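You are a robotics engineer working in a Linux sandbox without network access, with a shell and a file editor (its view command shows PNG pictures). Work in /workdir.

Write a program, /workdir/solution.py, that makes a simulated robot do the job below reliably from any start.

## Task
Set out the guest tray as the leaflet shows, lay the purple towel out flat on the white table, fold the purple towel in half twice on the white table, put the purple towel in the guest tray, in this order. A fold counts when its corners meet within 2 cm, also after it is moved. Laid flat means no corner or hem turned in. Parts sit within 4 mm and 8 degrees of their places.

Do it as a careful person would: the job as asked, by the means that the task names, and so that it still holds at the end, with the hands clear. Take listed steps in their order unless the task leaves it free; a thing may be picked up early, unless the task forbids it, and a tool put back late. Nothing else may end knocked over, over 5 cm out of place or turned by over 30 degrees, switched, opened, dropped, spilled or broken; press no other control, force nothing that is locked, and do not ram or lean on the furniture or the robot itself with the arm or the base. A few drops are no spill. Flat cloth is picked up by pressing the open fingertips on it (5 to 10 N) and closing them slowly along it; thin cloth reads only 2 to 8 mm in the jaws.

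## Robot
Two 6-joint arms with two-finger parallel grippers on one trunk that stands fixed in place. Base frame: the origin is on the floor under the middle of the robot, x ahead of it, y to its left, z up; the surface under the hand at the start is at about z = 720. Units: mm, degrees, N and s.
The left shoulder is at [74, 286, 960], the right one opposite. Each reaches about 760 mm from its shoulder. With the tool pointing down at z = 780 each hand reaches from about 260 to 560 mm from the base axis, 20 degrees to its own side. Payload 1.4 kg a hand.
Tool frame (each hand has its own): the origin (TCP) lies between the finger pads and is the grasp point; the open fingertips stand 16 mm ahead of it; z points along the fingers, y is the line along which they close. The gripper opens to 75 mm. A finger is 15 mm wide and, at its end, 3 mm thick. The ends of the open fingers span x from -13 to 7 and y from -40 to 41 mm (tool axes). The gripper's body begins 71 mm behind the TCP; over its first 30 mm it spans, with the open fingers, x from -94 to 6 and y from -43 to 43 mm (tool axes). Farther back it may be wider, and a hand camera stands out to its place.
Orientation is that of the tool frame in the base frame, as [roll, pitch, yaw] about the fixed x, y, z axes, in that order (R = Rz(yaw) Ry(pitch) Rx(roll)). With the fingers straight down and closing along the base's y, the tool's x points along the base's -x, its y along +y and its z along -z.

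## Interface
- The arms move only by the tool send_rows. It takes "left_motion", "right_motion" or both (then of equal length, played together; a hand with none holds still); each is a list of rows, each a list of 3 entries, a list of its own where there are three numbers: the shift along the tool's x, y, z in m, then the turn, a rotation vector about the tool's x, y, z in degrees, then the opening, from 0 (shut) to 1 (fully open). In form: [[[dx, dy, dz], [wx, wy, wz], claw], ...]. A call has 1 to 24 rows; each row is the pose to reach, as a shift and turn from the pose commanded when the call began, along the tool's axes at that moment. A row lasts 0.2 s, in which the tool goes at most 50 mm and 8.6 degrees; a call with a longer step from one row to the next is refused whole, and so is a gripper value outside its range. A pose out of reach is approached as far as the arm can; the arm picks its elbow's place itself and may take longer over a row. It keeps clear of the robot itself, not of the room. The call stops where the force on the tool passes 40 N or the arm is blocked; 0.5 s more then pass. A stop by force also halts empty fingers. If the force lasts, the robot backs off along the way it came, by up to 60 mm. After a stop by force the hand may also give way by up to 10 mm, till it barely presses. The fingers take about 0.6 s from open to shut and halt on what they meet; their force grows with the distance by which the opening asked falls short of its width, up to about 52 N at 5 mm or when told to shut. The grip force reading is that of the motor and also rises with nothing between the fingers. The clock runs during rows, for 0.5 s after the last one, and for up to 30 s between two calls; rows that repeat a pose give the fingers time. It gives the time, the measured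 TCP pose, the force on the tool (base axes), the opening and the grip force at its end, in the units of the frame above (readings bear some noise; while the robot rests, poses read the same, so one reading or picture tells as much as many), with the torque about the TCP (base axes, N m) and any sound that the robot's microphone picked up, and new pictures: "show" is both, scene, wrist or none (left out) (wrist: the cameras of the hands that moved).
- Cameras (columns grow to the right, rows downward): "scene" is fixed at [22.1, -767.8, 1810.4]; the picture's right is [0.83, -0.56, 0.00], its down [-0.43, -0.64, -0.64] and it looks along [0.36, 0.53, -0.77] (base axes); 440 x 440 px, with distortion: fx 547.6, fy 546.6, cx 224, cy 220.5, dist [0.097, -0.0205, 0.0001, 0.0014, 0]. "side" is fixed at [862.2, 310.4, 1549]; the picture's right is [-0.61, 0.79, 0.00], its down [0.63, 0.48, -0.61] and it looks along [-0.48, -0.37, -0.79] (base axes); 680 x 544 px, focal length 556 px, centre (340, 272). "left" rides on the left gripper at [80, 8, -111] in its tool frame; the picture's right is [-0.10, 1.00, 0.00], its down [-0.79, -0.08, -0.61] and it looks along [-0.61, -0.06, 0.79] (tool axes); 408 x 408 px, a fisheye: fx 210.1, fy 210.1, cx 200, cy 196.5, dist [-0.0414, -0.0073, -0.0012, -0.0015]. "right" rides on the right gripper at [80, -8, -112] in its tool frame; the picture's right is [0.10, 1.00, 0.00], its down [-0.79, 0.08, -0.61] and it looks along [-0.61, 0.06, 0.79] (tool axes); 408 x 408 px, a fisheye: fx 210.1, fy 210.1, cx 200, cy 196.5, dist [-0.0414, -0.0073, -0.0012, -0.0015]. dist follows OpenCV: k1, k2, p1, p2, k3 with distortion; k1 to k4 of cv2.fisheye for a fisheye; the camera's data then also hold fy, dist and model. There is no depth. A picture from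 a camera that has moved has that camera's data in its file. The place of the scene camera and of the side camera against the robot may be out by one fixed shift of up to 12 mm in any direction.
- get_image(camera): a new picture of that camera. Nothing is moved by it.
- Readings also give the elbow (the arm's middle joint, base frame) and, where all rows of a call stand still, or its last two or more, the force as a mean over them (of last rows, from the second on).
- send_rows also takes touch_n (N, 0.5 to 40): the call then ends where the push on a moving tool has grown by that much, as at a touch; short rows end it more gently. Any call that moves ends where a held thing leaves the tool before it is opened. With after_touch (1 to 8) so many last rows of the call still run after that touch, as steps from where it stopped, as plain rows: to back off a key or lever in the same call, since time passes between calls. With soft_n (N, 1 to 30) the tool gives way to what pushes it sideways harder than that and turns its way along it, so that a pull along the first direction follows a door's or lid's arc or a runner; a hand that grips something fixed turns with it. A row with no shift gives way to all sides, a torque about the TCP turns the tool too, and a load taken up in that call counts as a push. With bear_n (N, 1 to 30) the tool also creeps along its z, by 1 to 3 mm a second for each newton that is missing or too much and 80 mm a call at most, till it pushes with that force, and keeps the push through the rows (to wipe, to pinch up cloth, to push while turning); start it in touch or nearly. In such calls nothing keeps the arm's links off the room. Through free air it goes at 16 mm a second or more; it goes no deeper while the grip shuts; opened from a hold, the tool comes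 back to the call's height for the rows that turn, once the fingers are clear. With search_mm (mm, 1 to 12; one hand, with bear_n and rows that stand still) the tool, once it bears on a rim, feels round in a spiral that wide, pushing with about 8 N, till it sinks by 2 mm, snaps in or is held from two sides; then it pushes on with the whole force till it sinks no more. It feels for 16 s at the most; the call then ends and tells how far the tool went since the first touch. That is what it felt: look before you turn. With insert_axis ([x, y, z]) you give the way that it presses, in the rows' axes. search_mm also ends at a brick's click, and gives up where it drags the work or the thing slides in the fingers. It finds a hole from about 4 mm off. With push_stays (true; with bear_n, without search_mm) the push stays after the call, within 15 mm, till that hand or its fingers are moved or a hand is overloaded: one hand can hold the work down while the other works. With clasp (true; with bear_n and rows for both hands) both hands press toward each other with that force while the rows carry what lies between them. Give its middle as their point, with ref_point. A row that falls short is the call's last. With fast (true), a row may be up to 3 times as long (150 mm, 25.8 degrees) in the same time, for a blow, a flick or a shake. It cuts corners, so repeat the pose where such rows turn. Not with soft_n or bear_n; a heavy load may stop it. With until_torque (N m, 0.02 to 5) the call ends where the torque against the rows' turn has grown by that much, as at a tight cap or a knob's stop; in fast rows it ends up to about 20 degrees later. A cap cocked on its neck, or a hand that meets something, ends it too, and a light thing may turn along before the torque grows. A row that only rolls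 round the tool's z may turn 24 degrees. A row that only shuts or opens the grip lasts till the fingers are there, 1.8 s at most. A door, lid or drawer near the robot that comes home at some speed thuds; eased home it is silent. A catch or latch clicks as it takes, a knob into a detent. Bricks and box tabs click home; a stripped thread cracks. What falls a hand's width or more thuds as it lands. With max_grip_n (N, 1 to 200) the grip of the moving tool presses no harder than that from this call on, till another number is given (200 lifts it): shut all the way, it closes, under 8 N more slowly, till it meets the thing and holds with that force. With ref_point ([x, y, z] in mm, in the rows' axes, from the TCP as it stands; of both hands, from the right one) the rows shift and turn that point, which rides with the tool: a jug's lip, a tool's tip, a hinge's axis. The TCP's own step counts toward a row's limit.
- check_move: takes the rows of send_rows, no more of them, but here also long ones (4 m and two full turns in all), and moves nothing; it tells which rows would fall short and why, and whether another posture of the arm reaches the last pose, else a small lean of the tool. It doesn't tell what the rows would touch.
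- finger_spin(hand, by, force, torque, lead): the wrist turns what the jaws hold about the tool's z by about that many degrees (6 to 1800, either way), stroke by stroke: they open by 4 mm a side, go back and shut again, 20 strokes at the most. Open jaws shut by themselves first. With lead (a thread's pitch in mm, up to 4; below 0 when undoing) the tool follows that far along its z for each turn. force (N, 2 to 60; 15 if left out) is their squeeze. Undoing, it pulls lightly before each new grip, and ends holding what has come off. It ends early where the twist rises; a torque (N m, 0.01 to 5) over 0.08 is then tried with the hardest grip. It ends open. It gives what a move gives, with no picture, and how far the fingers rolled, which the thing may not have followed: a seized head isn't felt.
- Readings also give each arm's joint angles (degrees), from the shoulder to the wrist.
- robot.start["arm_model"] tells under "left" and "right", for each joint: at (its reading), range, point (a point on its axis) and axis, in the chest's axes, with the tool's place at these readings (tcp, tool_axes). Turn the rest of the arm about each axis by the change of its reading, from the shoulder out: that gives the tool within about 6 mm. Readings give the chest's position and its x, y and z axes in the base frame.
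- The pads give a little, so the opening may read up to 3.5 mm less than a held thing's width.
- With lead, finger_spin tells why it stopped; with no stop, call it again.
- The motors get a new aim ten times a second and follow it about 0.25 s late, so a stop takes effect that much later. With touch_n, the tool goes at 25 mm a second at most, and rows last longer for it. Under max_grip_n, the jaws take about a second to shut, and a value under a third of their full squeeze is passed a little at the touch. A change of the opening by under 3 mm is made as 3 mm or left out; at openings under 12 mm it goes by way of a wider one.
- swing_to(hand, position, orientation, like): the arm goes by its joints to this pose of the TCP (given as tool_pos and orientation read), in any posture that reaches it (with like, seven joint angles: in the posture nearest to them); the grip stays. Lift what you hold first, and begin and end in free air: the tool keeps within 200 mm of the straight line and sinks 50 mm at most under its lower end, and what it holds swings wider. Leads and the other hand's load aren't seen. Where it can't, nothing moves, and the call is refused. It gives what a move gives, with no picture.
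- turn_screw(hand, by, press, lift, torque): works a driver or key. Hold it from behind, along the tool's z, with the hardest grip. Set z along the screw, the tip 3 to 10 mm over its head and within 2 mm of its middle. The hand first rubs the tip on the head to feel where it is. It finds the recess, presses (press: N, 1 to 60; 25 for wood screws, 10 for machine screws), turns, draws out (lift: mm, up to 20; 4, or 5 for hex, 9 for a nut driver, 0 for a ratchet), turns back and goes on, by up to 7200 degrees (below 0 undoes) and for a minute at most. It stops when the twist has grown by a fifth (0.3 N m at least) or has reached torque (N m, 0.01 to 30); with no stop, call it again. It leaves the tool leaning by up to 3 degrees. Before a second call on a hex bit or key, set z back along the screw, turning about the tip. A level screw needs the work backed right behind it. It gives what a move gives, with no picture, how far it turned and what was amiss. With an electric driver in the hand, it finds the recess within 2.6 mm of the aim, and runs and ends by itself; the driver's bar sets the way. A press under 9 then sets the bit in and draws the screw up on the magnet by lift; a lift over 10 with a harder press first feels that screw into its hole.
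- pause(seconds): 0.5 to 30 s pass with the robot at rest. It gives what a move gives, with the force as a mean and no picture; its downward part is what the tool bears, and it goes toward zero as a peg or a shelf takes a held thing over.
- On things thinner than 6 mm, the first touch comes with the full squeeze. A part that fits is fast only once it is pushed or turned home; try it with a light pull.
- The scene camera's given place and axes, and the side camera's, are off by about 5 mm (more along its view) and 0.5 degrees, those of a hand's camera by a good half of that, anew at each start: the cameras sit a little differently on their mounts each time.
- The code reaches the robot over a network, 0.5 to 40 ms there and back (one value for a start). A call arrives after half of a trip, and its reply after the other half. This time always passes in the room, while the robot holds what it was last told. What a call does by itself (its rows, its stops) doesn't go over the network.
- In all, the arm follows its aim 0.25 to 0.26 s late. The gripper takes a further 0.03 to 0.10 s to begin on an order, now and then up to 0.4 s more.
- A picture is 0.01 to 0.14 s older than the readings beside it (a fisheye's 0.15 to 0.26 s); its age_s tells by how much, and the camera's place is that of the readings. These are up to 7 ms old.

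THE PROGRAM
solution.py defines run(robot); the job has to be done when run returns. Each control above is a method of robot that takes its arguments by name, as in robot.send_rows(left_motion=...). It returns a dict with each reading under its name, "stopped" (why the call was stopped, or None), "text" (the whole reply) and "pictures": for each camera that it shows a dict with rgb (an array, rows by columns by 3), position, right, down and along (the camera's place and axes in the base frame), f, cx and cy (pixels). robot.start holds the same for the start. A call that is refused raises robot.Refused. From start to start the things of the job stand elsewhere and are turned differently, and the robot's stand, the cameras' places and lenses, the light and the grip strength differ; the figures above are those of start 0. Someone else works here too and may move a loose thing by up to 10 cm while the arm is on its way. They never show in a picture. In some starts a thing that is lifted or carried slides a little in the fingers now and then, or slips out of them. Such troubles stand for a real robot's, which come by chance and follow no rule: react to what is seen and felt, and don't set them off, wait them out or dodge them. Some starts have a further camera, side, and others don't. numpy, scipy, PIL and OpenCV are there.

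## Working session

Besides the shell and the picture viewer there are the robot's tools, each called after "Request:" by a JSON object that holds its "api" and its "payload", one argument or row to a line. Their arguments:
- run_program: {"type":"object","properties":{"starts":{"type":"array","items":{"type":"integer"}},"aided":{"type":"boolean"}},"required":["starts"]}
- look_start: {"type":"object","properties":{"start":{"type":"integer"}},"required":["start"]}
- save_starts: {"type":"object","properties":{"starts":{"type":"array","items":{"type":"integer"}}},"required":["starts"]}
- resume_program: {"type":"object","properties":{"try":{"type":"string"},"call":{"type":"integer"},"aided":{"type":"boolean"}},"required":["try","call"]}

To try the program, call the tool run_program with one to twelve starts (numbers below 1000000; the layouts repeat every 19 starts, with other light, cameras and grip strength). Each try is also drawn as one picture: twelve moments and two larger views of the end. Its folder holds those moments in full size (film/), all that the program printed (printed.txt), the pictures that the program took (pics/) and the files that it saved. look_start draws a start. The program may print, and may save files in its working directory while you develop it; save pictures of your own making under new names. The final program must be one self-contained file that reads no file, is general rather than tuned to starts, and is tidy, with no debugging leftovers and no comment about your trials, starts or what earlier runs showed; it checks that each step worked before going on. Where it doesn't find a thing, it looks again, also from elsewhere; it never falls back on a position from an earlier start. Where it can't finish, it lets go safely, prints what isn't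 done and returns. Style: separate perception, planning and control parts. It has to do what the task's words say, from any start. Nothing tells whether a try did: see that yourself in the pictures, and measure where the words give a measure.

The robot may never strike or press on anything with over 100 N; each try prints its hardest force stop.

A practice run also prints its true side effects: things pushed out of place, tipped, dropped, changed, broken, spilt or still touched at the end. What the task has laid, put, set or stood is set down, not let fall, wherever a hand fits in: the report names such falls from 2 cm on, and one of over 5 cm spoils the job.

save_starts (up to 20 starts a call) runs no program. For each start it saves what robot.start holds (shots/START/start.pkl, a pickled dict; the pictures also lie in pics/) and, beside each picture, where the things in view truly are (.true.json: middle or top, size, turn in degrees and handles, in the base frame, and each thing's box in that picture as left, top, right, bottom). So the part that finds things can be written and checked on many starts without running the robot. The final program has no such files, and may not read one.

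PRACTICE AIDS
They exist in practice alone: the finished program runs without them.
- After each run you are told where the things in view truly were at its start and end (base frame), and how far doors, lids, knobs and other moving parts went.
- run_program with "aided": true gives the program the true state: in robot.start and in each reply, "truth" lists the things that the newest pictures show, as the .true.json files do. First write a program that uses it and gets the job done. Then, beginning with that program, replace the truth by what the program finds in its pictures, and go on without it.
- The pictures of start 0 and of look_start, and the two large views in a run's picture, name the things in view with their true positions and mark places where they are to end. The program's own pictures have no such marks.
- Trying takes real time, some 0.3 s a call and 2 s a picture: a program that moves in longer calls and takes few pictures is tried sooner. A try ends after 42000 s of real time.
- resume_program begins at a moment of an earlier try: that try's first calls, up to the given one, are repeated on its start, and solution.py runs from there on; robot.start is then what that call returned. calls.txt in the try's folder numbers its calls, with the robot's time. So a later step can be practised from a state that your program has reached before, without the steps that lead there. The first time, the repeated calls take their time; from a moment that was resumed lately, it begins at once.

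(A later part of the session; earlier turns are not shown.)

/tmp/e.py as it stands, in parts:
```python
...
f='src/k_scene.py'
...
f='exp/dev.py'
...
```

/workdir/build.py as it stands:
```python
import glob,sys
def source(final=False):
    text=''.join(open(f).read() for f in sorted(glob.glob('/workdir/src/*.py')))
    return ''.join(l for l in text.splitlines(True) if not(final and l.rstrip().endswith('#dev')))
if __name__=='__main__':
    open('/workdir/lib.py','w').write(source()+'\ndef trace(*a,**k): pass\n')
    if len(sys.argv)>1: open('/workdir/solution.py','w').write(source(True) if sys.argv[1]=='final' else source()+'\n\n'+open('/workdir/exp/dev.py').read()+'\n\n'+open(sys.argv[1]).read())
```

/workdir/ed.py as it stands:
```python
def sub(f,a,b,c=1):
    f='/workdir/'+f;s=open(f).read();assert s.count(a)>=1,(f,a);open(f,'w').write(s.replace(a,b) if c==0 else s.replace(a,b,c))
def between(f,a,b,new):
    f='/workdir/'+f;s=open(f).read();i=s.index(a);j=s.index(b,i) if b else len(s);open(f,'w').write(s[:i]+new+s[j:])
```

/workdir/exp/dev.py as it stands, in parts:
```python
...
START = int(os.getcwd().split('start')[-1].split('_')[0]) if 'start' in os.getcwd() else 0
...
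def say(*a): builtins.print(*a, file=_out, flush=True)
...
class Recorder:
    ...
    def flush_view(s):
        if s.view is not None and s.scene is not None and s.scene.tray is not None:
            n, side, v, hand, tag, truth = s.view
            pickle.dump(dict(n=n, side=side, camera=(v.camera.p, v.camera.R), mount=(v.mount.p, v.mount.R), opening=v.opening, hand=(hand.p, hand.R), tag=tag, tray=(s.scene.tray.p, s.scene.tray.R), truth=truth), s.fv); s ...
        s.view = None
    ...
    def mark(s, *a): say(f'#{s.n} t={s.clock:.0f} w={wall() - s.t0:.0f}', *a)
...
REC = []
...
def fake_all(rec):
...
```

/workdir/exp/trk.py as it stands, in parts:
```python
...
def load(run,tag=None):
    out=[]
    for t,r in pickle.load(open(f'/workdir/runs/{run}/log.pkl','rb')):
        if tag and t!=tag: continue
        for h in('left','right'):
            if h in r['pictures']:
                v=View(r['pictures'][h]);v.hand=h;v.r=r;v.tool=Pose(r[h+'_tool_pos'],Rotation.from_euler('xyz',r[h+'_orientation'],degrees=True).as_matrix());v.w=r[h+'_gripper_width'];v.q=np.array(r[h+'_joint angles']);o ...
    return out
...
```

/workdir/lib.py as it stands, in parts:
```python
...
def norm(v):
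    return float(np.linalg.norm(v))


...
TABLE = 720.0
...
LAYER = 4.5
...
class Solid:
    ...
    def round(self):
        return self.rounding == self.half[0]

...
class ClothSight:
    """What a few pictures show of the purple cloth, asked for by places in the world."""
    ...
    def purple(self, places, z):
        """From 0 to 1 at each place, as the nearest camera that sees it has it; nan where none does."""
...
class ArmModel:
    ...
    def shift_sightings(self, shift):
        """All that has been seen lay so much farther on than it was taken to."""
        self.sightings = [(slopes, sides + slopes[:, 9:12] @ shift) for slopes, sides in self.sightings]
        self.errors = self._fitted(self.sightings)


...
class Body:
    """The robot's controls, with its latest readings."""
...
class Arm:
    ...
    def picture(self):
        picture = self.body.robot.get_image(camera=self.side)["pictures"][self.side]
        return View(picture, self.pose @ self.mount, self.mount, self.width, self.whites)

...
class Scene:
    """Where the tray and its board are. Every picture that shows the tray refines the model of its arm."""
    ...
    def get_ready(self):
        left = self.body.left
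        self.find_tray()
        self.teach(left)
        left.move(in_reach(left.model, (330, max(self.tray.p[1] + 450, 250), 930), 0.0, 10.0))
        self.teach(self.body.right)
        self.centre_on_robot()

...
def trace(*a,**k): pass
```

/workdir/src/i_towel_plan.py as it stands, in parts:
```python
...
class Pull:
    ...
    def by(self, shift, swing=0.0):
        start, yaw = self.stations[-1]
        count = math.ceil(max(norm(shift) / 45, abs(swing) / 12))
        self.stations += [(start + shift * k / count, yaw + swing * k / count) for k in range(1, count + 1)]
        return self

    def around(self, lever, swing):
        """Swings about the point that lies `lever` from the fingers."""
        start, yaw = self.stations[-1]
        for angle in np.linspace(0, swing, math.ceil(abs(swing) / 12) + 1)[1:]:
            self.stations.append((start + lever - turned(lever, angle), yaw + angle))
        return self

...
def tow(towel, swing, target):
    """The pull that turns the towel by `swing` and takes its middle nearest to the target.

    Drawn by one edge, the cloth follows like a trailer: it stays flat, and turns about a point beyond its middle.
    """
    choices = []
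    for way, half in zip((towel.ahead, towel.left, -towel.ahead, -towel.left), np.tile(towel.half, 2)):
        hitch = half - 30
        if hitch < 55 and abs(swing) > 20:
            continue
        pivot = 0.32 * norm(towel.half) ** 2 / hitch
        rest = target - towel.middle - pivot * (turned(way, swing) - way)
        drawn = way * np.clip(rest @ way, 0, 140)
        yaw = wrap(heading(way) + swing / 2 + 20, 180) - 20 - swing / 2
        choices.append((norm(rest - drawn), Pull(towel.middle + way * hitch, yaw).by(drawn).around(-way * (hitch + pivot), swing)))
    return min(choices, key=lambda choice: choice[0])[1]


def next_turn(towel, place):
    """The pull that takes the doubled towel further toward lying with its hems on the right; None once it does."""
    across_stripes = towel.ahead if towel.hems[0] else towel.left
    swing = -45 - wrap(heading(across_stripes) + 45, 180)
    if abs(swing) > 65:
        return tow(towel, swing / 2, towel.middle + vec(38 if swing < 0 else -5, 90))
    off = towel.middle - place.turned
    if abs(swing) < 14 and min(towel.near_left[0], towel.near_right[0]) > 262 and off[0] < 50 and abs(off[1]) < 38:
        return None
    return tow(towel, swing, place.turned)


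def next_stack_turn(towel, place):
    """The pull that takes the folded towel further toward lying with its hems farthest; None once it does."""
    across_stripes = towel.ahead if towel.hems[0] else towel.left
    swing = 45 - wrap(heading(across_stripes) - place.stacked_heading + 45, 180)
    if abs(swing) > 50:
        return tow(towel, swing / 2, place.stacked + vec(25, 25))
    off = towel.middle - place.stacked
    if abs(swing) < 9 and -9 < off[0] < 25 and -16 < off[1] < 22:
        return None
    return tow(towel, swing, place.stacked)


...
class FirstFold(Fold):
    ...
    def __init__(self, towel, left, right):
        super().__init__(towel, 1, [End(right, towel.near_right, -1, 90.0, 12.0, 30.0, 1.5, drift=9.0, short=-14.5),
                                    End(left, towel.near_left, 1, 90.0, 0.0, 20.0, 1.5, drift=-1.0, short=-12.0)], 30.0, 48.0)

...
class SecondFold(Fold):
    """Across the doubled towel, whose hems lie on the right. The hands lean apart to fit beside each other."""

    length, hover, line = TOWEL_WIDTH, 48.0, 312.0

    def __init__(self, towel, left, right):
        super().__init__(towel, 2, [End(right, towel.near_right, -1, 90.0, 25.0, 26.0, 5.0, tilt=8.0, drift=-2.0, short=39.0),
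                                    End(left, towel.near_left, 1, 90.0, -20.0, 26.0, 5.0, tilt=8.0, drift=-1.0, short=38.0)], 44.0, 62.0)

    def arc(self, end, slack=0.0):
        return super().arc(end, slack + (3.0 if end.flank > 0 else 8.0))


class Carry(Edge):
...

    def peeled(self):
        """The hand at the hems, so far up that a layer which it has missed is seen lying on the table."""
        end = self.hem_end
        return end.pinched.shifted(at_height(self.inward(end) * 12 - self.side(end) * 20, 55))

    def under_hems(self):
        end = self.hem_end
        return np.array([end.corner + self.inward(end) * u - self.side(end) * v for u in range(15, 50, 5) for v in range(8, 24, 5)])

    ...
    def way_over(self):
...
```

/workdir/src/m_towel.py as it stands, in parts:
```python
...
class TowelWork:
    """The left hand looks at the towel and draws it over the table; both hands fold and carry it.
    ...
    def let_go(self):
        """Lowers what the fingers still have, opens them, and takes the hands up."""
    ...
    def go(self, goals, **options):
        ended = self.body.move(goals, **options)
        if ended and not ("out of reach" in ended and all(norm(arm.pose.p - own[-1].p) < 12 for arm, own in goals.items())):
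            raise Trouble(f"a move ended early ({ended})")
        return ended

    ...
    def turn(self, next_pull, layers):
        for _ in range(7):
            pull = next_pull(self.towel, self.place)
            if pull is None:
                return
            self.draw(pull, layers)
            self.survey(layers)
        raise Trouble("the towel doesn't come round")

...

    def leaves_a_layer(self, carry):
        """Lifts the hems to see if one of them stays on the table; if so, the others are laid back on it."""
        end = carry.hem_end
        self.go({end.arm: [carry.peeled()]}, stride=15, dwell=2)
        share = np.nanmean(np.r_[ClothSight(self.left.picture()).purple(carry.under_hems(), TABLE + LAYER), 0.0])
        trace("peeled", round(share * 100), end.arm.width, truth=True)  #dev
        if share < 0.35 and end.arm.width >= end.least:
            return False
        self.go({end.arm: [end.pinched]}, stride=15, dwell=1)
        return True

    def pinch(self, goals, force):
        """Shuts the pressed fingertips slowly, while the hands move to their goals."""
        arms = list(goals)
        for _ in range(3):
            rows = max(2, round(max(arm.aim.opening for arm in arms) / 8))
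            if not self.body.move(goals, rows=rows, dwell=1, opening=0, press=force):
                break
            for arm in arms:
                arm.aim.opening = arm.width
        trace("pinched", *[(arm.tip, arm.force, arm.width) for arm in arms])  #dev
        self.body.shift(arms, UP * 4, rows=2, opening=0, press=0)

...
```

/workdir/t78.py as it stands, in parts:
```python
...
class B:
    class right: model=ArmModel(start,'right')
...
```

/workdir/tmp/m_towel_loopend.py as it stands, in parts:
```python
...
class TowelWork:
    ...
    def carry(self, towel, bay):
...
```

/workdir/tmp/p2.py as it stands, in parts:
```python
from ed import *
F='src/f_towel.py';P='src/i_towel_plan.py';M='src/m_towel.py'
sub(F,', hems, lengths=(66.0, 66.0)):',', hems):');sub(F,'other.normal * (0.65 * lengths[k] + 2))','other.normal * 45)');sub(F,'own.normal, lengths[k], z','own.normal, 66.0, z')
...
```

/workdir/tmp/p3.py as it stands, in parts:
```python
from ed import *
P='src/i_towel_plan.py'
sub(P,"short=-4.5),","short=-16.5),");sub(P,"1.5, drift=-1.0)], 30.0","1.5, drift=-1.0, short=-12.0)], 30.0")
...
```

```bash
cd /workdir && python - <<'E'
from ed import *
P='src/i_towel_plan.py';M='src/m_towel.py'
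sub(P,"""    Drawn by one edge, the cloth follows like a trailer: it stays flat, and turns about a point beyond its middle.
""","""    Drawn by one edge, the cloth follows like a trailer: it stays flat, and turns about a point beyond its middle.
    The pressed hand trails its aim, which counts in a pull that is nearly straight.
""")
sub(P,"drawn = way * np.clip(rest @ way, 0, 140)\n","drawn = way * np.clip(rest @ way, 0, 140)\n        lag = way * (15.0 if abs(swing) < 15 and norm(drawn) > 4 else 0.0)\n")
sub(P,".by(drawn).around(",".by(drawn + lag).around(")
sub(P,"def next_turn(towel, place):","def next_turn(towel, place, leeway):")
sub(P,"if abs(swing) < 14 and min(towel.near_left[0], towel.near_right[0]) > 262 and off[0] < 50 and abs(off[1]) < 38:",
      "near = min(towel.near_left[0], towel.near_right[0])\n    if max(abs(swing) - 14, 262 - near, off[0] - 50, abs(off[1]) - 38) < leeway:")
sub(P,"def next_stack_turn(towel, place):","def next_stack_turn(towel, place, leeway):")
sub(P,"if abs(swing) < 9 and -9 < off[0] < 25 and -16 < off[1] < 22:","if max(abs(swing) - 9, abs(off[0] - 7) - 18, abs(off[1] - 3) - 19) < leeway:")
sub(M,"""        for _ in range(7):
            pull = next_pull(self.towel, self.place)""","""        for leeway in (0, 0, 0, 0, 2, 4, 7, 10, 14):
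            pull = next_pull(self.towel, self.place, leeway)""")
sub(P,"drift=9.0, short=-14.5","drift=16.0, short=-14.5")
sub(P,"""tilt=8.0, drift=-1.0, short=38.0)], 44.0, 62.0)
""","""tilt=8.0, drift=-1.0, short=38.0)], 44.0, 62.0)
        self.follow = 29.0
""")
sub(P,'''"""Across the doubled towel, whose hems lie on the right. The hands lean apart to fit beside each other."""''',
 '''"""Across the doubled towel, whose hems lie on the right. The hands lean apart to fit beside each other, and
    the finger on the cloth stays where it is, so that it can't draw the upper layer over the lower one."""''')
between(P,"    def peeled(self):","    def under_hems(self):","")
between(M,"    def leaves_a_layer(self, carry):","    def pinch(self, goals, force):",'''    def leaves_a_layer(self, carry):
        """Lifts a little to see if one of the hems stays on the table; if so, the others are laid back on it."""
        self.go({arm: way[:1] for arm, way in carry.way_over().items()}, stride=15, swing=6, dwell=2)
        share = np.nanmean(np.r_[ClothSight(self.left.picture()).purple(carry.under_hems(), TABLE + LAYER), 0.0])
        trace("peeled", round(share * 100), carry.hem_end.arm.width, truth=True)  #dev
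        if share < 0.35 and carry.hem_end.arm.width >= carry.hem_end.least:
            return False
        self.go({end.arm: [end.pinched] for end in carry.ends}, stride=15, swing=6, dwell=1)
        return True

''')
E
sed -n '/def under_hems/,/def held/p;/class Carry/,/def under_hems/p' src/i_towel_plan.py; sed -n '/def leaves_a_layer/,/def spread/p' src/m_towel.py; cat ed.py
cat > exp/e40.py <<'E'
import glob
def towel_only(robot):
    rec = Recorder(robot); REC[:] = [rec]; rec.fake = getattr(type(robot), 'fake', False)
    if rec.fake: fake_all(rec)
    body = Body(rec); scene = Scene(body); towel = TowelWork(body, scene); scene.get_ready()
    old = sorted(glob.glob(f'/workdir/runs/045_start{START}/state*.pkl'), key=lambda f: int(f.split('state')[-1][:-4]))
    if old and not rec.fake:
        S = pickle.load(open(old[0], 'rb')); m = body.right.model; say('inject', len(m.sightings), len(S['right'][6]), scene.first.p - S['tray'][0], scene.tray.p - scene.first.p)
        m.sightings = S['right'][6]; m.shift_sightings(scene.tray.p - S['tray'][0])
    return rec, body, scene, towel
def finish(rec, towel, *steps):
    try:
        for step in steps: step()
    except (Trouble, rec.Refused) as t: rec.mark('STOPPED', t); towel.let_go()
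    rec.mark('DONE'); rec.flush_view()
def experiment(robot):
    rec, body, scene, towel = towel_only(robot)
    finish(rec, towel, towel.lay_flat, towel.fold_twice, towel.put_in_tray)
E
python build.py exp/e40.py && NEAR=1 NOPARTS=1 python dry.py 0 2 3 5 7 | grep -E "=====|CRASH|TROUBLE|STOPPED|DONE|NEAR|LIMIT" | cut -c1-200
```

```text
class Carry(Edge):
    """The folded towel is pinched at both its ends beside its open side, and carried between the hands like a
    stretcher. Only its closed side hangs down, so the layers can't shift at the corners.

    It is lifted toward that side and set down away from it, so that what hangs always trails. The hands lean
    apart to keep one's wrist clear of the other's forearm; the right one stands up again beside the bottles.
    """

    INSET, TILT = 42.0, 7.0
    HANGING = TOWEL_WIDTH / 2 - INSET
    FIRST_TOUCH, REST = -68.0, 72.0 - INSET

    def __init__(self, towel, place, bay, left, right):
        leans = ((12, 27, 8), (25, 35, 35)) if place.right_hand_far else ((28, 32, 8), (20, 25, 22))
        self.leans = dict(zip((right, left), leans))
        ends = [End(arm, towel.far_left, 1, yaw, self.leans[arm][0], self.INSET, 6.0, tilt=13.0, tip_over=15.0, inward=-1) if far else
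                End(arm, towel.near_left, 1, yaw, self.leans[arm][0], self.INSET, 6.0, tilt=5.0 if arm is left else 9.0)
                for arm, yaw, far in ((right, 90.0, place.right_hand_far), (left, -90.0, not place.right_hand_far))]
        super().__init__(towel, 4, ends, 48.0, 62.0)
        self.follow = (self.opening - 12) * 0.45
        self.bay, self.span = bay, None
        self.hem_end = min(ends, key=lambda end: end.inward)

    def under_hems(self):
    def under_hems(self):
        end = self.hem_end
        return np.array([end.corner + self.inward(end) * u - self.side(end) * v for u in range(15, 50, 5) for v in range(8, 24, 5)])

    def held(self, end, point, yaw, lean, reach=tips_at):
    def leaves_a_layer(self, carry):
        """Lifts a little to see if one of the hems stays on the table; if so, the others are laid back on it."""
        self.go({arm: way[:1] for arm, way in carry.way_over().items()}, stride=15, swing=6, dwell=2)
        share = np.nanmean(np.r_[ClothSight(self.left.picture()).purple(carry.under_hems(), TABLE + LAYER), 0.0])
        trace("peeled", round(share * 100), carry.hem_end.arm.width, truth=True)  #dev
        if share < 0.35 and carry.hem_end.arm.width >= carry.hem_end.least:
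            return False
        self.go({end.arm: [end.pinched] for end in carry.ends}, stride=15, swing=6, dwell=1)
        return True

    def pinch(self, goals, force):
        """Shuts the pressed fingertips slowly, while the hands move to their goals."""
        arms = list(goals)
        for _ in range(3):
            rows = max(2, round(max(arm.aim.opening for arm in arms) / 8))
            if not self.body.move(goals, rows=rows, dwell=1, opening=0, press=force):
                break
            for arm in arms:
                arm.aim.opening = arm.width
        trace("pinched", *[(arm.tip, arm.force, arm.width) for arm in arms])  #dev
        self.body.shift(arms, UP * 4, rows=2, opening=0, press=0)

    def spread(self, poses, opening):
def sub(f,a,b,c=1):
    f='/workdir/'+f;s=open(f).read();assert s.count(a)>=1,(f,a);open(f,'w').write(s.replace(a,b) if c==0 else s.replace(a,b,c))
def between(f,a,b,new):
    f='/workdir/'+f;s=open(f).read();i=s.index(a);j=s.index(b,i) if b else len(s);open(f,'w').write(s[:i]+new+s[j:])
===== 0
   NEAR 49 (109, 'cam', 'body', 8) [240. 343. 817.] [242. 123. 821.]
   NEAR 51 (80, 'cam', 'body', 0) [239. 343. 765.] [247. 115. 773.]
   NEAR 52 (82, 'cam', 'body', 2) [244. 344. 750.] [242. 122. 758.]
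   NEAR 53 (82, 'cam', 'body', 0) [244. 344. 750.] [248. 119. 758.]
   NEAR 54 (85, 'cam', 'body', 0) [242. 345. 737.] [240. 118. 739.]
   NEAR 55 (86, 'cam', 'body', 0) [236. 345. 732.] [234. 103. 711.]
   NEAR 56 (101, 'cam', 'body', 0) [237. 345. 726.] [234. 104. 685.]
   NEAR 57 (102, 'cam', 'roll', 2) [237. 345. 721.] [235. 106. 660.]
   NEAR 58 (92, 'cam', 'body', 2) [246. 346. 735.] [244. 127. 698.]
   NEAR 59 (84, 'cam', 'body', 4) [247. 346. 769.] [250. 122. 778.]
   NEAR 60 (84, 'cam', 'body', 0) [236. 341. 746.] [240. 117. 748.]
   NEAR 61 (84, 'cam', 'body', 0) [250. 347. 754.] [251. 125. 767.]
   NEAR 62 (84, 'cam', 'body', 0) [235. 341. 734.] [238. 112. 730.]
   NEAR 63 (88, 'cam', 'body', 0) [230. 342. 725.] [231.  96. 694.]
   NEAR 64 (104, 'cam', 'roll', 2) [230. 342. 717.] [232.  99. 661.]
   NEAR 65 (104, 'cam', 'roll', 0) [232. 343. 709.] [232.  98. 629.]
   NEAR 66 (106, 'cam', 'roll', 0) [246. 343. 709.] [245.  96. 628.]
   NEAR 68 (97, 'cam', 'roll', 2) [256. 344. 720.] [256. 120. 663.]
   NEAR 69 (89, 'cam', 'body', 14) [248. 345. 963.] [251. 119. 969.]
   NEAR 73 (73, 'cam', 'body', 4) [422. 342. 797.] [427. 135. 810.]
   NEAR 76 (87, 'cam', 'body', 0) [438. 344. 803.] [437. 134. 809.]
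   NEAR 77 (91, 'cam', 'body', 0) [448. 345. 803.] [436. 136. 811.]
   NEAR 78 (93, 'cam', 'body', 0) [465. 345. 762.] [453. 132. 764.]
   NEAR 80 (94, 'cam', 'body', 2) [465. 345. 762.] [456. 138. 772.]
   NEAR 81 (94, 'cam', 'body', 0) [486. 345. 767.] [478. 138. 781.]
   LIMIT 82 right [ 46.  70.  42.  38.  81. -43.] [485. 137. 787.]
   NEAR 82 (102, 'cam', 'body', 0) [500. 345. 882.] [492. 137. 894.]
   NEAR 84 (112, 'cam', 'body', 0) [500. 345. 882.] [ 322. -144.  920.]
   NEAR 130 (92, 'cam', 'body', 8) [295. 282. 822.] [308. 121. 825.]
   NEAR 133 (92, 'cam', 'body', 0) [293. 281. 769.] [309. 113. 775.]
   NEAR 134 (92, 'cam', 'body', 2) [297. 283. 756.] [308. 121. 762.]
   NEAR 135 (92, 'cam', 'body', 0) [297. 283. 756.] [311. 116. 760.]
   NEAR 136 (95, 'cam', 'body', 2) [295. 284. 741.] [304. 114. 741.]
   NEAR 137 (95, 'cam', 'body', 0) [289. 287. 729.] [292.  94. 707.]
   NEAR 138 (114, 'cam', 'body', 0) [293. 289. 719.] [294.  97. 676.]
   NEAR 139 (122, 'cam', 'body', 0) [294. 289. 708.] [294.  97. 646.]
   NEAR 142 (105, 'cam', 'body', 2) [332. 286. 725.] [343. 126. 688.]
   NEAR 143 (90, 'cam', 'body', 8) [265. 280. 848.] [277. 119. 855.]
   NEAR 146 (90, 'cam', 'body', 0) [359. 282. 793.] [370. 118. 795.]
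   NEAR 148 (90, 'cam', 'body', 4) [401. 289. 765.] [414. 126. 772.]
   NEAR 149 (90, 'cam', 'body', 0) [421. 290. 770.] [436. 128. 776.]
   LIMIT 151 right [ 45.  63.  42.  50.  71. -46.] [451. 130. 842.]
   NEAR 151 (92, 'cam', 'body', 0) [435. 291. 884.] [449. 127. 890.]
   NEAR 153 (101, 'cam', 'body', 2) [435. 291. 884.] [ 323. -143.  922.]
   NEAR 211 (114, 'fore', 'wr', 14) [472. -16. 779.] [338. -27. 771.]
   NEAR 215 (114, 'fore', 'wr', 0) [462. -17. 756.] [334. -35. 755.]
   NEAR 216 (115, 'fore', 'wr', 0) [456. -11. 731.] [328. -40. 740.]
   NEAR 217 (112, 'fore', 'wr', 2) [456. -11. 706.] [328. -40. 725.]
   NEAR 218 (110, 'fore', 'wr', 2) [459. -13. 684.] [328. -40. 710.]
   NEAR 219 (110, 'fore', 'wr', 0) [482.  -9. 682.] [308. -37. 716.]
   LIMIT 223 left [ 31.  58.  42.  64.  61. -54.] [493. -17. 882.]
   NEAR 223 (118, 'fore', 'roll', 4) [491. -17. 908.] [317. -28. 904.]
   NEAR 224 (118, 'fore', 'roll', 0) [489. 125. 935.] [314. -80. 930.]
#168 t=232 w=34 DONE
===== 2
   NEAR 51 (110, 'cam', 'body', 8) [240. 294. 816.] [243.  73. 820.]
   NEAR 53 (81, 'cam', 'body', 0) [239. 294. 765.] [246.  64. 771.]
   NEAR 54 (83, 'cam', 'body', 2) [244. 295. 750.] [243.  72. 756.]
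   NEAR 55 (83, 'cam', 'body', 0) [244. 295. 750.] [248.  68. 756.]
   NEAR 56 (86, 'cam', 'body', 0) [241. 296. 737.] [240.  68. 739.]
   NEAR 57 (87, 'cam', 'body', 0) [236. 297. 732.] [234.  54. 716.]
   NEAR 58 (99, 'cam', 'body', 0) [236. 297. 726.] [234.  55. 694.]
   NEAR 59 (105, 'cam', 'body', 0) [237. 297. 721.] [236.  59. 675.]
   NEAR 60 (88, 'cam', 'body', 2) [246. 296. 735.] [245.  78. 707.]
   NEAR 61 (85, 'cam', 'body', 2) [247. 296. 769.] [249.  71. 775.]
   NEAR 62 (85, 'cam', 'body', 0) [236. 294. 746.] [240.  66. 748.]
   NEAR 63 (83, 'cam', 'body', 2) [251. 297. 753.] [250.  74. 764.]
   NEAR 64 (83, 'cam', 'body', 0) [234. 294. 734.] [237.  62. 731.]
   NEAR 65 (91, 'cam', 'body', 0) [229. 296. 726.] [230.  48. 701.]
   NEAR 66 (107, 'cam', 'body', 0) [229. 296. 718.] [232.  51. 673.]
   NEAR 67 (107, 'cam', 'roll', 2) [231. 296. 710.] [232.  51. 647.]
   NEAR 68 (107, 'cam', 'roll', 0) [246. 296. 710.] [245.  49. 646.]
   NEAR 70 (100, 'cam', 'body', 2) [256. 294. 721.] [256.  71. 676.]
   NEAR 71 (86, 'cam', 'body', 14) [248. 296. 963.] [251.  69. 966.]
   NEAR 75 (68, 'cam', 'body', 8) [422. 293. 797.] [427.  86. 809.]
   NEAR 78 (73, 'cam', 'body', 0) [437. 295. 803.] [438.  85. 809.]
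   NEAR 79 (77, 'cam', 'body', 0) [448. 294. 803.] [437.  87. 809.]
   NEAR 80 (78, 'cam', 'body', 0) [465. 295. 762.] [456.  86. 768.]
   LIMIT 82 right [ 45.  70.  43.  51.  82. -45.] [460.  86. 769.]
   NEAR 82 (80, 'cam', 'body', 0) [486. 295. 766.] [477.  87. 777.]
   LIMIT 83 right [ 42.  68.  42.  48.  81. -47.] [491.  86. 794.]
   NEAR 83 (87, 'cam', 'body', 0) [500. 295. 882.] [491.  85. 886.]
   NEAR 85 (100, 'cam', 'body', 0) [500. 295. 882.] [ 323. -192.  921.]
   NEAR 132 (93, 'cam', 'body', 8) [295. 233. 822.] [309.  71. 823.]
   NEAR 134 (93, 'cam', 'body', 0) [293. 232. 769.] [308.  63. 774.]
   NEAR 135 (92, 'cam', 'body', 2) [298. 233. 756.] [309.  71. 761.]
   NEAR 136 (92, 'cam', 'body', 0) [298. 233. 756.] [310.  65. 758.]
   NEAR 137 (95, 'cam', 'body', 4) [295. 234. 740.] [304.  65. 741.]
   NEAR 138 (95, 'cam', 'body', 0) [288. 239. 728.] [292.  46. 712.]
   NEAR 139 (111, 'cam', 'body', 0) [292. 240. 717.] [294.  48. 686.]
   NEAR 140 (116, 'cam', 'body', 0) [293. 240. 706.] [294.  50. 661.]
   NEAR 141 (122, 'cam', 'body', 0) [318. 241. 705.] [323.  49. 659.]
   NEAR 143 (100, 'cam', 'body', 2) [332. 235. 724.] [343.  76. 698.]
   NEAR 144 (90, 'cam', 'body', 8) [266. 230. 847.] [276.  69. 853.]
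   NEAR 147 (90, 'cam', 'body', 0) [359. 233. 793.] [369.  69. 794.]
   NEAR 149 (90, 'cam', 'body', 4) [401. 238. 766.] [413.  76. 770.]
   NEAR 150 (90, 'cam', 'body', 0) [422. 239. 770.] [435.  78. 775.]
   LIMIT 152 right [ 42.  56.  43.  62.  70. -50.] [449.  78. 887.]
   NEAR 152 (89, 'cam', 'body', 4) [436. 240. 884.] [449.  78. 887.]
   NEAR 154 (89, 'cam', 'body', 2) [436. 240. 884.] [ 321. -193.  922.]
#167 t=235 w=36 DONE
===== 3
   LIMIT 12 right [-53.  -2.  98.  80.  90. -53.] [ 182. -519. 1014.]
   NEAR 50 (85, 'cam', 'body', 10) [240. 251. 816.] [242.  26. 821.]
   NEAR 52 (85, 'cam', 'body', 0) [239. 251. 765.] [245.  19. 770.]
   NEAR 54 (84, 'cam', 'body', 2) [244. 251. 750.] [242.  27. 755.]
   NEAR 55 (84, 'cam', 'body', 0) [244. 251. 750.] [247.  23. 754.]
   NEAR 56 (87, 'cam', 'body', 0) [241. 252. 737.] [240.  23. 738.]
   NEAR 57 (87, 'cam', 'body', 0) [235. 255. 731.] [233.  11. 720.]
   NEAR 58 (99, 'cam', 'body', 0) [236. 255. 726.] [233.  11. 702.]
   NEAR 59 (102, 'cam', 'body', 0) [236. 255. 720.] [235.  14. 686.]
   NEAR 60 (86, 'cam', 'body', 2) [247. 251. 734.] [245.  32. 714.]
   NEAR 61 (85, 'cam', 'body', 2) [247. 251. 769.] [249.  26. 774.]
   NEAR 62 (85, 'cam', 'body', 0) [236. 251. 746.] [239.  21. 747.]
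   NEAR 63 (83, 'cam', 'body', 2) [251. 251. 754.] [251.  29. 762.]
   NEAR 64 (83, 'cam', 'body', 0) [234. 252. 733.] [237.  17. 731.]
   NEAR 65 (92, 'cam', 'body', 0) [228. 255. 725.] [230.   5. 706.]
   NEAR 66 (106, 'cam', 'body', 0) [228. 255. 717.] [230.   6. 683.]
   NEAR 67 (110, 'cam', 'body', 0) [230. 255. 709.] [232.   9. 661.]
   NEAR 68 (111, 'cam', 'roll', 0) [245. 255. 709.] [244.   7. 660.]
   NEAR 70 (96, 'cam', 'body', 2) [256. 251. 720.] [256.  26. 686.]
   NEAR 71 (88, 'cam', 'body', 10) [249. 252. 962.] [251.  23. 970.]
   NEAR 74 (72, 'cam', 'body', 4) [421. 250. 797.] [425.  39. 801.]
   NEAR 78 (69, 'cam', 'body', 2) [437. 250. 803.] [439.  41. 809.]
   NEAR 79 (69, 'cam', 'body', 0) [447. 250. 803.] [437.  42. 809.]
   NEAR 80 (69, 'cam', 'body', 0) [466. 250. 762.] [458.  43. 767.]
   NEAR 81 (70, 'cam', 'body', 0) [486. 250. 766.] [479.  43. 776.]
   LIMIT 83 right [ 40.  69.  42.  56.  81. -50.] [486.  42. 782.]
   NEAR 83 (76, 'cam', 'body', 0) [501. 250. 882.] [492.  42. 885.]
   NEAR 85 (88, 'cam', 'body', 0) [501. 250. 882.] [ 322. -290.  920.]
   NEAR 133 (94, 'cam', 'body', 10) [295. 189. 822.] [308.  26. 822.]
   NEAR 135 (94, 'cam', 'body', 0) [293. 188. 769.] [308.  18. 773.]
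   NEAR 137 (93, 'cam', 'body', 2) [298. 189. 756.] [308.  26. 759.]
   NEAR 138 (93, 'cam', 'body', 0) [298. 189. 756.] [310.  20. 757.]
   NEAR 139 (95, 'cam', 'body', 4) [295. 190. 740.] [304.  20. 741.]
   NEAR 140 (95, 'cam', 'body', 0) [287. 196. 727.] [291.   3. 716.]
   NEAR 141 (109, 'cam', 'body', 0) [290. 196. 715.] [292.   5. 693.]
   NEAR 142 (111, 'cam', 'body', 0) [292. 196. 703.] [294.   7. 672.]
   NEAR 143 (113, 'cam', 'body', 0) [317. 198. 702.] [323.   7. 670.]
   NEAR 145 (97, 'cam', 'body', 2) [332. 190. 722.] [343.  31. 705.]
   NEAR 146 (89, 'cam', 'body', 8) [266. 183. 848.] [276.  24. 851.]
   NEAR 149 (89, 'cam', 'body', 0) [359. 192. 792.] [368.  24. 793.]
   NEAR 151 (91, 'cam', 'body', 4) [401. 192. 766.] [412.  31. 769.]
   NEAR 152 (91, 'cam', 'body', 0) [422. 194. 770.] [434.  33. 774.]
   NEAR 154 (90, 'cam', 'body', 4) [436. 195. 884.] [449.  33. 891.]
   NEAR 156 (82, 'cam', 'body', 4) [436. 195. 884.] [ 320. -291.  918.]
   NEAR 218 (124, 'roll', 'fore', 2) [ 295. -263.  909.] [ 408. -278.  896.]
   NEAR 219 (124, 'roll', 'fore', 0) [ 295. -162.  774.] [ 414. -178.  771.]
   NEAR 231 (115, 'roll', 'fore', 4) [ 275. -166.  909.] [ 432. -177.  904.]
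   NEAR 232 (115, 'roll', 'fore', 0) [271. -22. 931.] [ 430. -227.  929.]
#169 t=240 w=41 DONE
===== 5
   LIMIT 6 left [47. 54. 43. 76. 92. 84.] [380. -98. 901.]
   NEAR 65 (85, 'cam', 'body', 10) [240. 270. 816.] [241.  44. 817.]
   NEAR 67 (85, 'cam', 'body', 0) [239. 269. 765.] [245.  38. 771.]
   NEAR 69 (84, 'cam', 'body', 2) [244. 270. 750.] [243.  47. 755.]
   NEAR 70 (84, 'cam', 'body', 0) [244. 270. 750.] [247.  42. 755.]
   NEAR 71 (87, 'cam', 'body', 0) [241. 271. 737.] [240.  42. 738.]
   NEAR 72 (87, 'cam', 'body', 0) [235. 273. 731.] [234.  30. 718.]
   NEAR 73 (99, 'cam', 'body', 0) [236. 273. 726.] [234.  30. 699.]
   NEAR 74 (104, 'cam', 'body', 0) [236. 273. 721.] [236.  34. 681.]
   NEAR 75 (86, 'cam', 'body', 2) [246. 270. 735.] [245.  52. 712.]
   NEAR 76 (86, 'cam', 'body', 0) [247. 270. 769.] [248.  45. 774.]
   NEAR 77 (86, 'cam', 'body', 0) [236. 269. 746.] [239.  40. 747.]
   NEAR 78 (83, 'cam', 'body', 2) [251. 270. 753.] [250.  49. 763.]
   NEAR 79 (83, 'cam', 'body', 0) [234. 270. 734.] [237.  36. 731.]
   NEAR 80 (92, 'cam', 'body', 0) [228. 272. 725.] [230.  23. 704.]
   NEAR 81 (106, 'cam', 'body', 0) [229. 272. 717.] [231.  25. 679.]
   NEAR 82 (109, 'cam', 'roll', 2) [231. 273. 709.] [232.  27. 655.]
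   NEAR 83 (109, 'cam', 'roll', 0) [245. 272. 709.] [245.  25. 654.]
   NEAR 85 (98, 'cam', 'body', 2) [256. 269. 720.] [256.  45. 681.]
   NEAR 85 (87, 'cam', 'body', 12) [249. 271. 962.] [251.  43. 970.]
   NEAR 89 (68, 'cam', 'body', 12) [421. 267. 797.] [425.  59. 803.]
   NEAR 92 (68, 'cam', 'body', 0) [437. 271. 803.] [439.  61. 814.]
   NEAR 94 (71, 'cam', 'body', 2) [448. 267. 803.] [437.  62. 804.]
   NEAR 95 (71, 'cam', 'body', 0) [465. 271. 762.] [457.  62. 767.]
   LIMIT 96 right [ 43.  70.  43.  55.  81. -47.] [462.  62. 768.]
   NEAR 96 (74, 'cam', 'body', 0) [486. 270. 766.] [479.  62. 776.]
   LIMIT 98 right [ 41.  68.  42.  52.  81. -49.] [493.  62. 794.]
   NEAR 98 (79, 'cam', 'body', 0) [500. 269. 882.] [492.  61. 885.]
   NEAR 100 (92, 'cam', 'body', 0) [500. 269. 882.] [ 323. -241.  921.]
   NEAR 147 (118, 'cam', 'body', 8) [295. 208. 822.] [308.  45. 823.]
   NEAR 150 (93, 'cam', 'body', 0) [293. 207. 769.] [308.  37. 773.]
   NEAR 151 (93, 'cam', 'body', 2) [298. 208. 756.] [308.  45. 760.]
   NEAR 152 (93, 'cam', 'body', 0) [298. 208. 756.] [310.  40. 758.]
   NEAR 153 (95, 'cam', 'body', 4) [295. 209. 740.] [304.  39. 741.]
   NEAR 154 (95, 'cam', 'body', 0) [287. 214. 728.] [291.  21. 714.]
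   NEAR 155 (110, 'cam', 'body', 0) [291. 215. 716.] [293.  23. 690.]
   NEAR 156 (113, 'cam', 'body', 0) [292. 215. 704.] [294.  26. 667.]
   NEAR 157 (117, 'cam', 'body', 0) [318. 218. 703.] [323.  25. 666.]
   NEAR 159 (98, 'cam', 'body', 2) [332. 211. 723.] [343.  50. 702.]
   NEAR 160 (89, 'cam', 'body', 8) [266. 202. 848.] [276.  43. 852.]
   NEAR 163 (89, 'cam', 'body', 0) [359. 212. 792.] [369.  42. 794.]
   NEAR 165 (91, 'cam', 'body', 4) [401. 211. 766.] [413.  50. 770.]
   NEAR 166 (91, 'cam', 'body', 0) [422. 213. 771.] [435.  52. 774.]
   NEAR 168 (91, 'cam', 'body', 0) [436. 214. 885.] [450.  52. 892.]
   NEAR 170 (84, 'cam', 'body', 2) [436. 214. 885.] [ 321. -242.  918.]
   NEAR 243 (125, 'roll', 'fore', 4) [ 274. -116.  906.] [ 433. -127.  905.]
   NEAR 244 (125, 'roll', 'fore', 0) [270.  28. 929.] [ 431. -178.  930.]
#180 t=252 w=42 DONE
===== 7
   NEAR 67 (80, 'cam', 'body', 10) [240. 393. 818.] [242. 172. 823.]
   NEAR 69 (80, 'cam', 'body', 0) [241. 391. 765.] [248. 168. 774.]
   NEAR 70 (82, 'cam', 'body', 2) [243. 395. 751.] [242. 173. 759.]
   NEAR 71 (82, 'cam', 'body', 0) [243. 395. 751.] [249. 170. 760.]
   NEAR 72 (83, 'cam', 'body', 2) [243. 393. 737.] [241. 168. 739.]
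   NEAR 73 (83, 'cam', 'body', 0) [238. 392. 731.] [234. 152. 705.]
   NEAR 74 (99, 'cam', 'roll', 2) [238. 392. 725.] [235. 155. 675.]
   NEAR 75 (99, 'cam', 'roll', 0) [238. 392. 719.] [235. 154. 644.]
   NEAR 76 (95, 'cam', 'body', 2) [247. 395. 734.] [244. 178. 688.]
   NEAR 77 (85, 'cam', 'body', 4) [246. 397. 769.] [250. 173. 780.]
   NEAR 79 (81, 'cam', 'body', 2) [238. 389. 747.] [241. 168. 749.]
   NEAR 80 (81, 'cam', 'body', 0) [249. 399. 755.] [251. 175. 770.]
   NEAR 80 (84, 'cam', 'body', 2) [237. 388. 734.] [239. 163. 729.]
   NEAR 82 (85, 'cam', 'body', 0) [232. 387. 724.] [232. 146. 687.]
   NEAR 83 (99, 'cam', 'roll', 2) [232. 388. 715.] [233. 148. 647.]
   NEAR 84 (99, 'cam', 'roll', 0) [234. 389. 705.] [232. 146. 607.]
   NEAR 84 (107, 'cam', 'roll', 0) [247. 390. 705.] [245. 144. 607.]
   NEAR 86 (94, 'cam', 'roll', 2) [257. 393. 718.] [257. 171. 648.]
   NEAR 87 (94, 'cam', 'roll', 0) [248. 394. 964.] [250. 168. 973.]
   NEAR 91 (90, 'cam', 'body', 4) [423. 392. 798.] [425. 182. 807.]
   NEAR 95 (104, 'cam', 'body', 0) [438. 394. 804.] [436. 182. 812.]
   NEAR 96 (109, 'cam', 'body', 0) [448. 395. 804.] [436. 185. 809.]
   NEAR 97 (110, 'cam', 'body', 0) [465. 395. 762.] [453. 182. 766.]
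   NEAR 98 (113, 'cam', 'body', 2) [465. 395. 762.] [455. 186. 771.]
   NEAR 99 (113, 'cam', 'body', 0) [486. 395. 767.] [476. 186. 781.]
   LIMIT 101 right [ 49.  72.  43.  27.  81. -40.] [483. 185. 786.]
   NEAR 101 (120, 'cam', 'body', 0) [501. 395. 883.] [490. 184. 890.]
   NEAR 149 (90, 'cam', 'body', 8) [293. 330. 820.] [308. 172. 826.]
   NEAR 151 (90, 'cam', 'body', 0) [296. 331. 773.] [310. 164. 777.]
   NEAR 153 (91, 'cam', 'body', 2) [297. 333. 756.] [308. 171. 763.]
   NEAR 154 (91, 'cam', 'body', 0) [297. 333. 756.] [312. 167. 762.]
   NEAR 154 (94, 'cam', 'body', 2) [295. 333. 741.] [304. 164. 740.]
   NEAR 156 (94, 'cam', 'body', 0) [289. 336. 730.] [293. 142. 700.]
   NEAR 157 (117, 'cam', 'body', 0) [293. 338. 719.] [294. 145. 664.]
   NEAR 161 (113, 'cam', 'body', 2) [331. 337. 726.] [342. 176. 676.]
   NEAR 162 (89, 'cam', 'body', 10) [265. 330. 848.] [277. 170. 858.]
   NEAR 164 (89, 'cam', 'body', 0) [360. 332. 794.] [371. 168. 796.]
   NEAR 167 (95, 'cam', 'body', 0) [401. 339. 766.] [414. 175. 773.]
   NEAR 168 (102, 'cam', 'body', 0) [422. 339. 771.] [436. 177. 782.]
   LIMIT 170 right [ 49.  70.  42.  38.  72. -42.] [443. 177. 788.]
   NEAR 170 (108, 'cam', 'body', 0) [436. 340. 885.] [450. 177. 895.]
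   NEAR 172 (118, 'cam', 'body', 0) [436. 340. 885.] [323. -95. 921.]
   NEAR 242 (108, 'fore', 'roll', 4) [441.  33. 908.] [267.  22. 905.]
   NEAR 243 (108, 'fore', 'roll', 0) [437. 172. 931.] [265. -31. 930.]
#180 t=251 w=43 DONE
```

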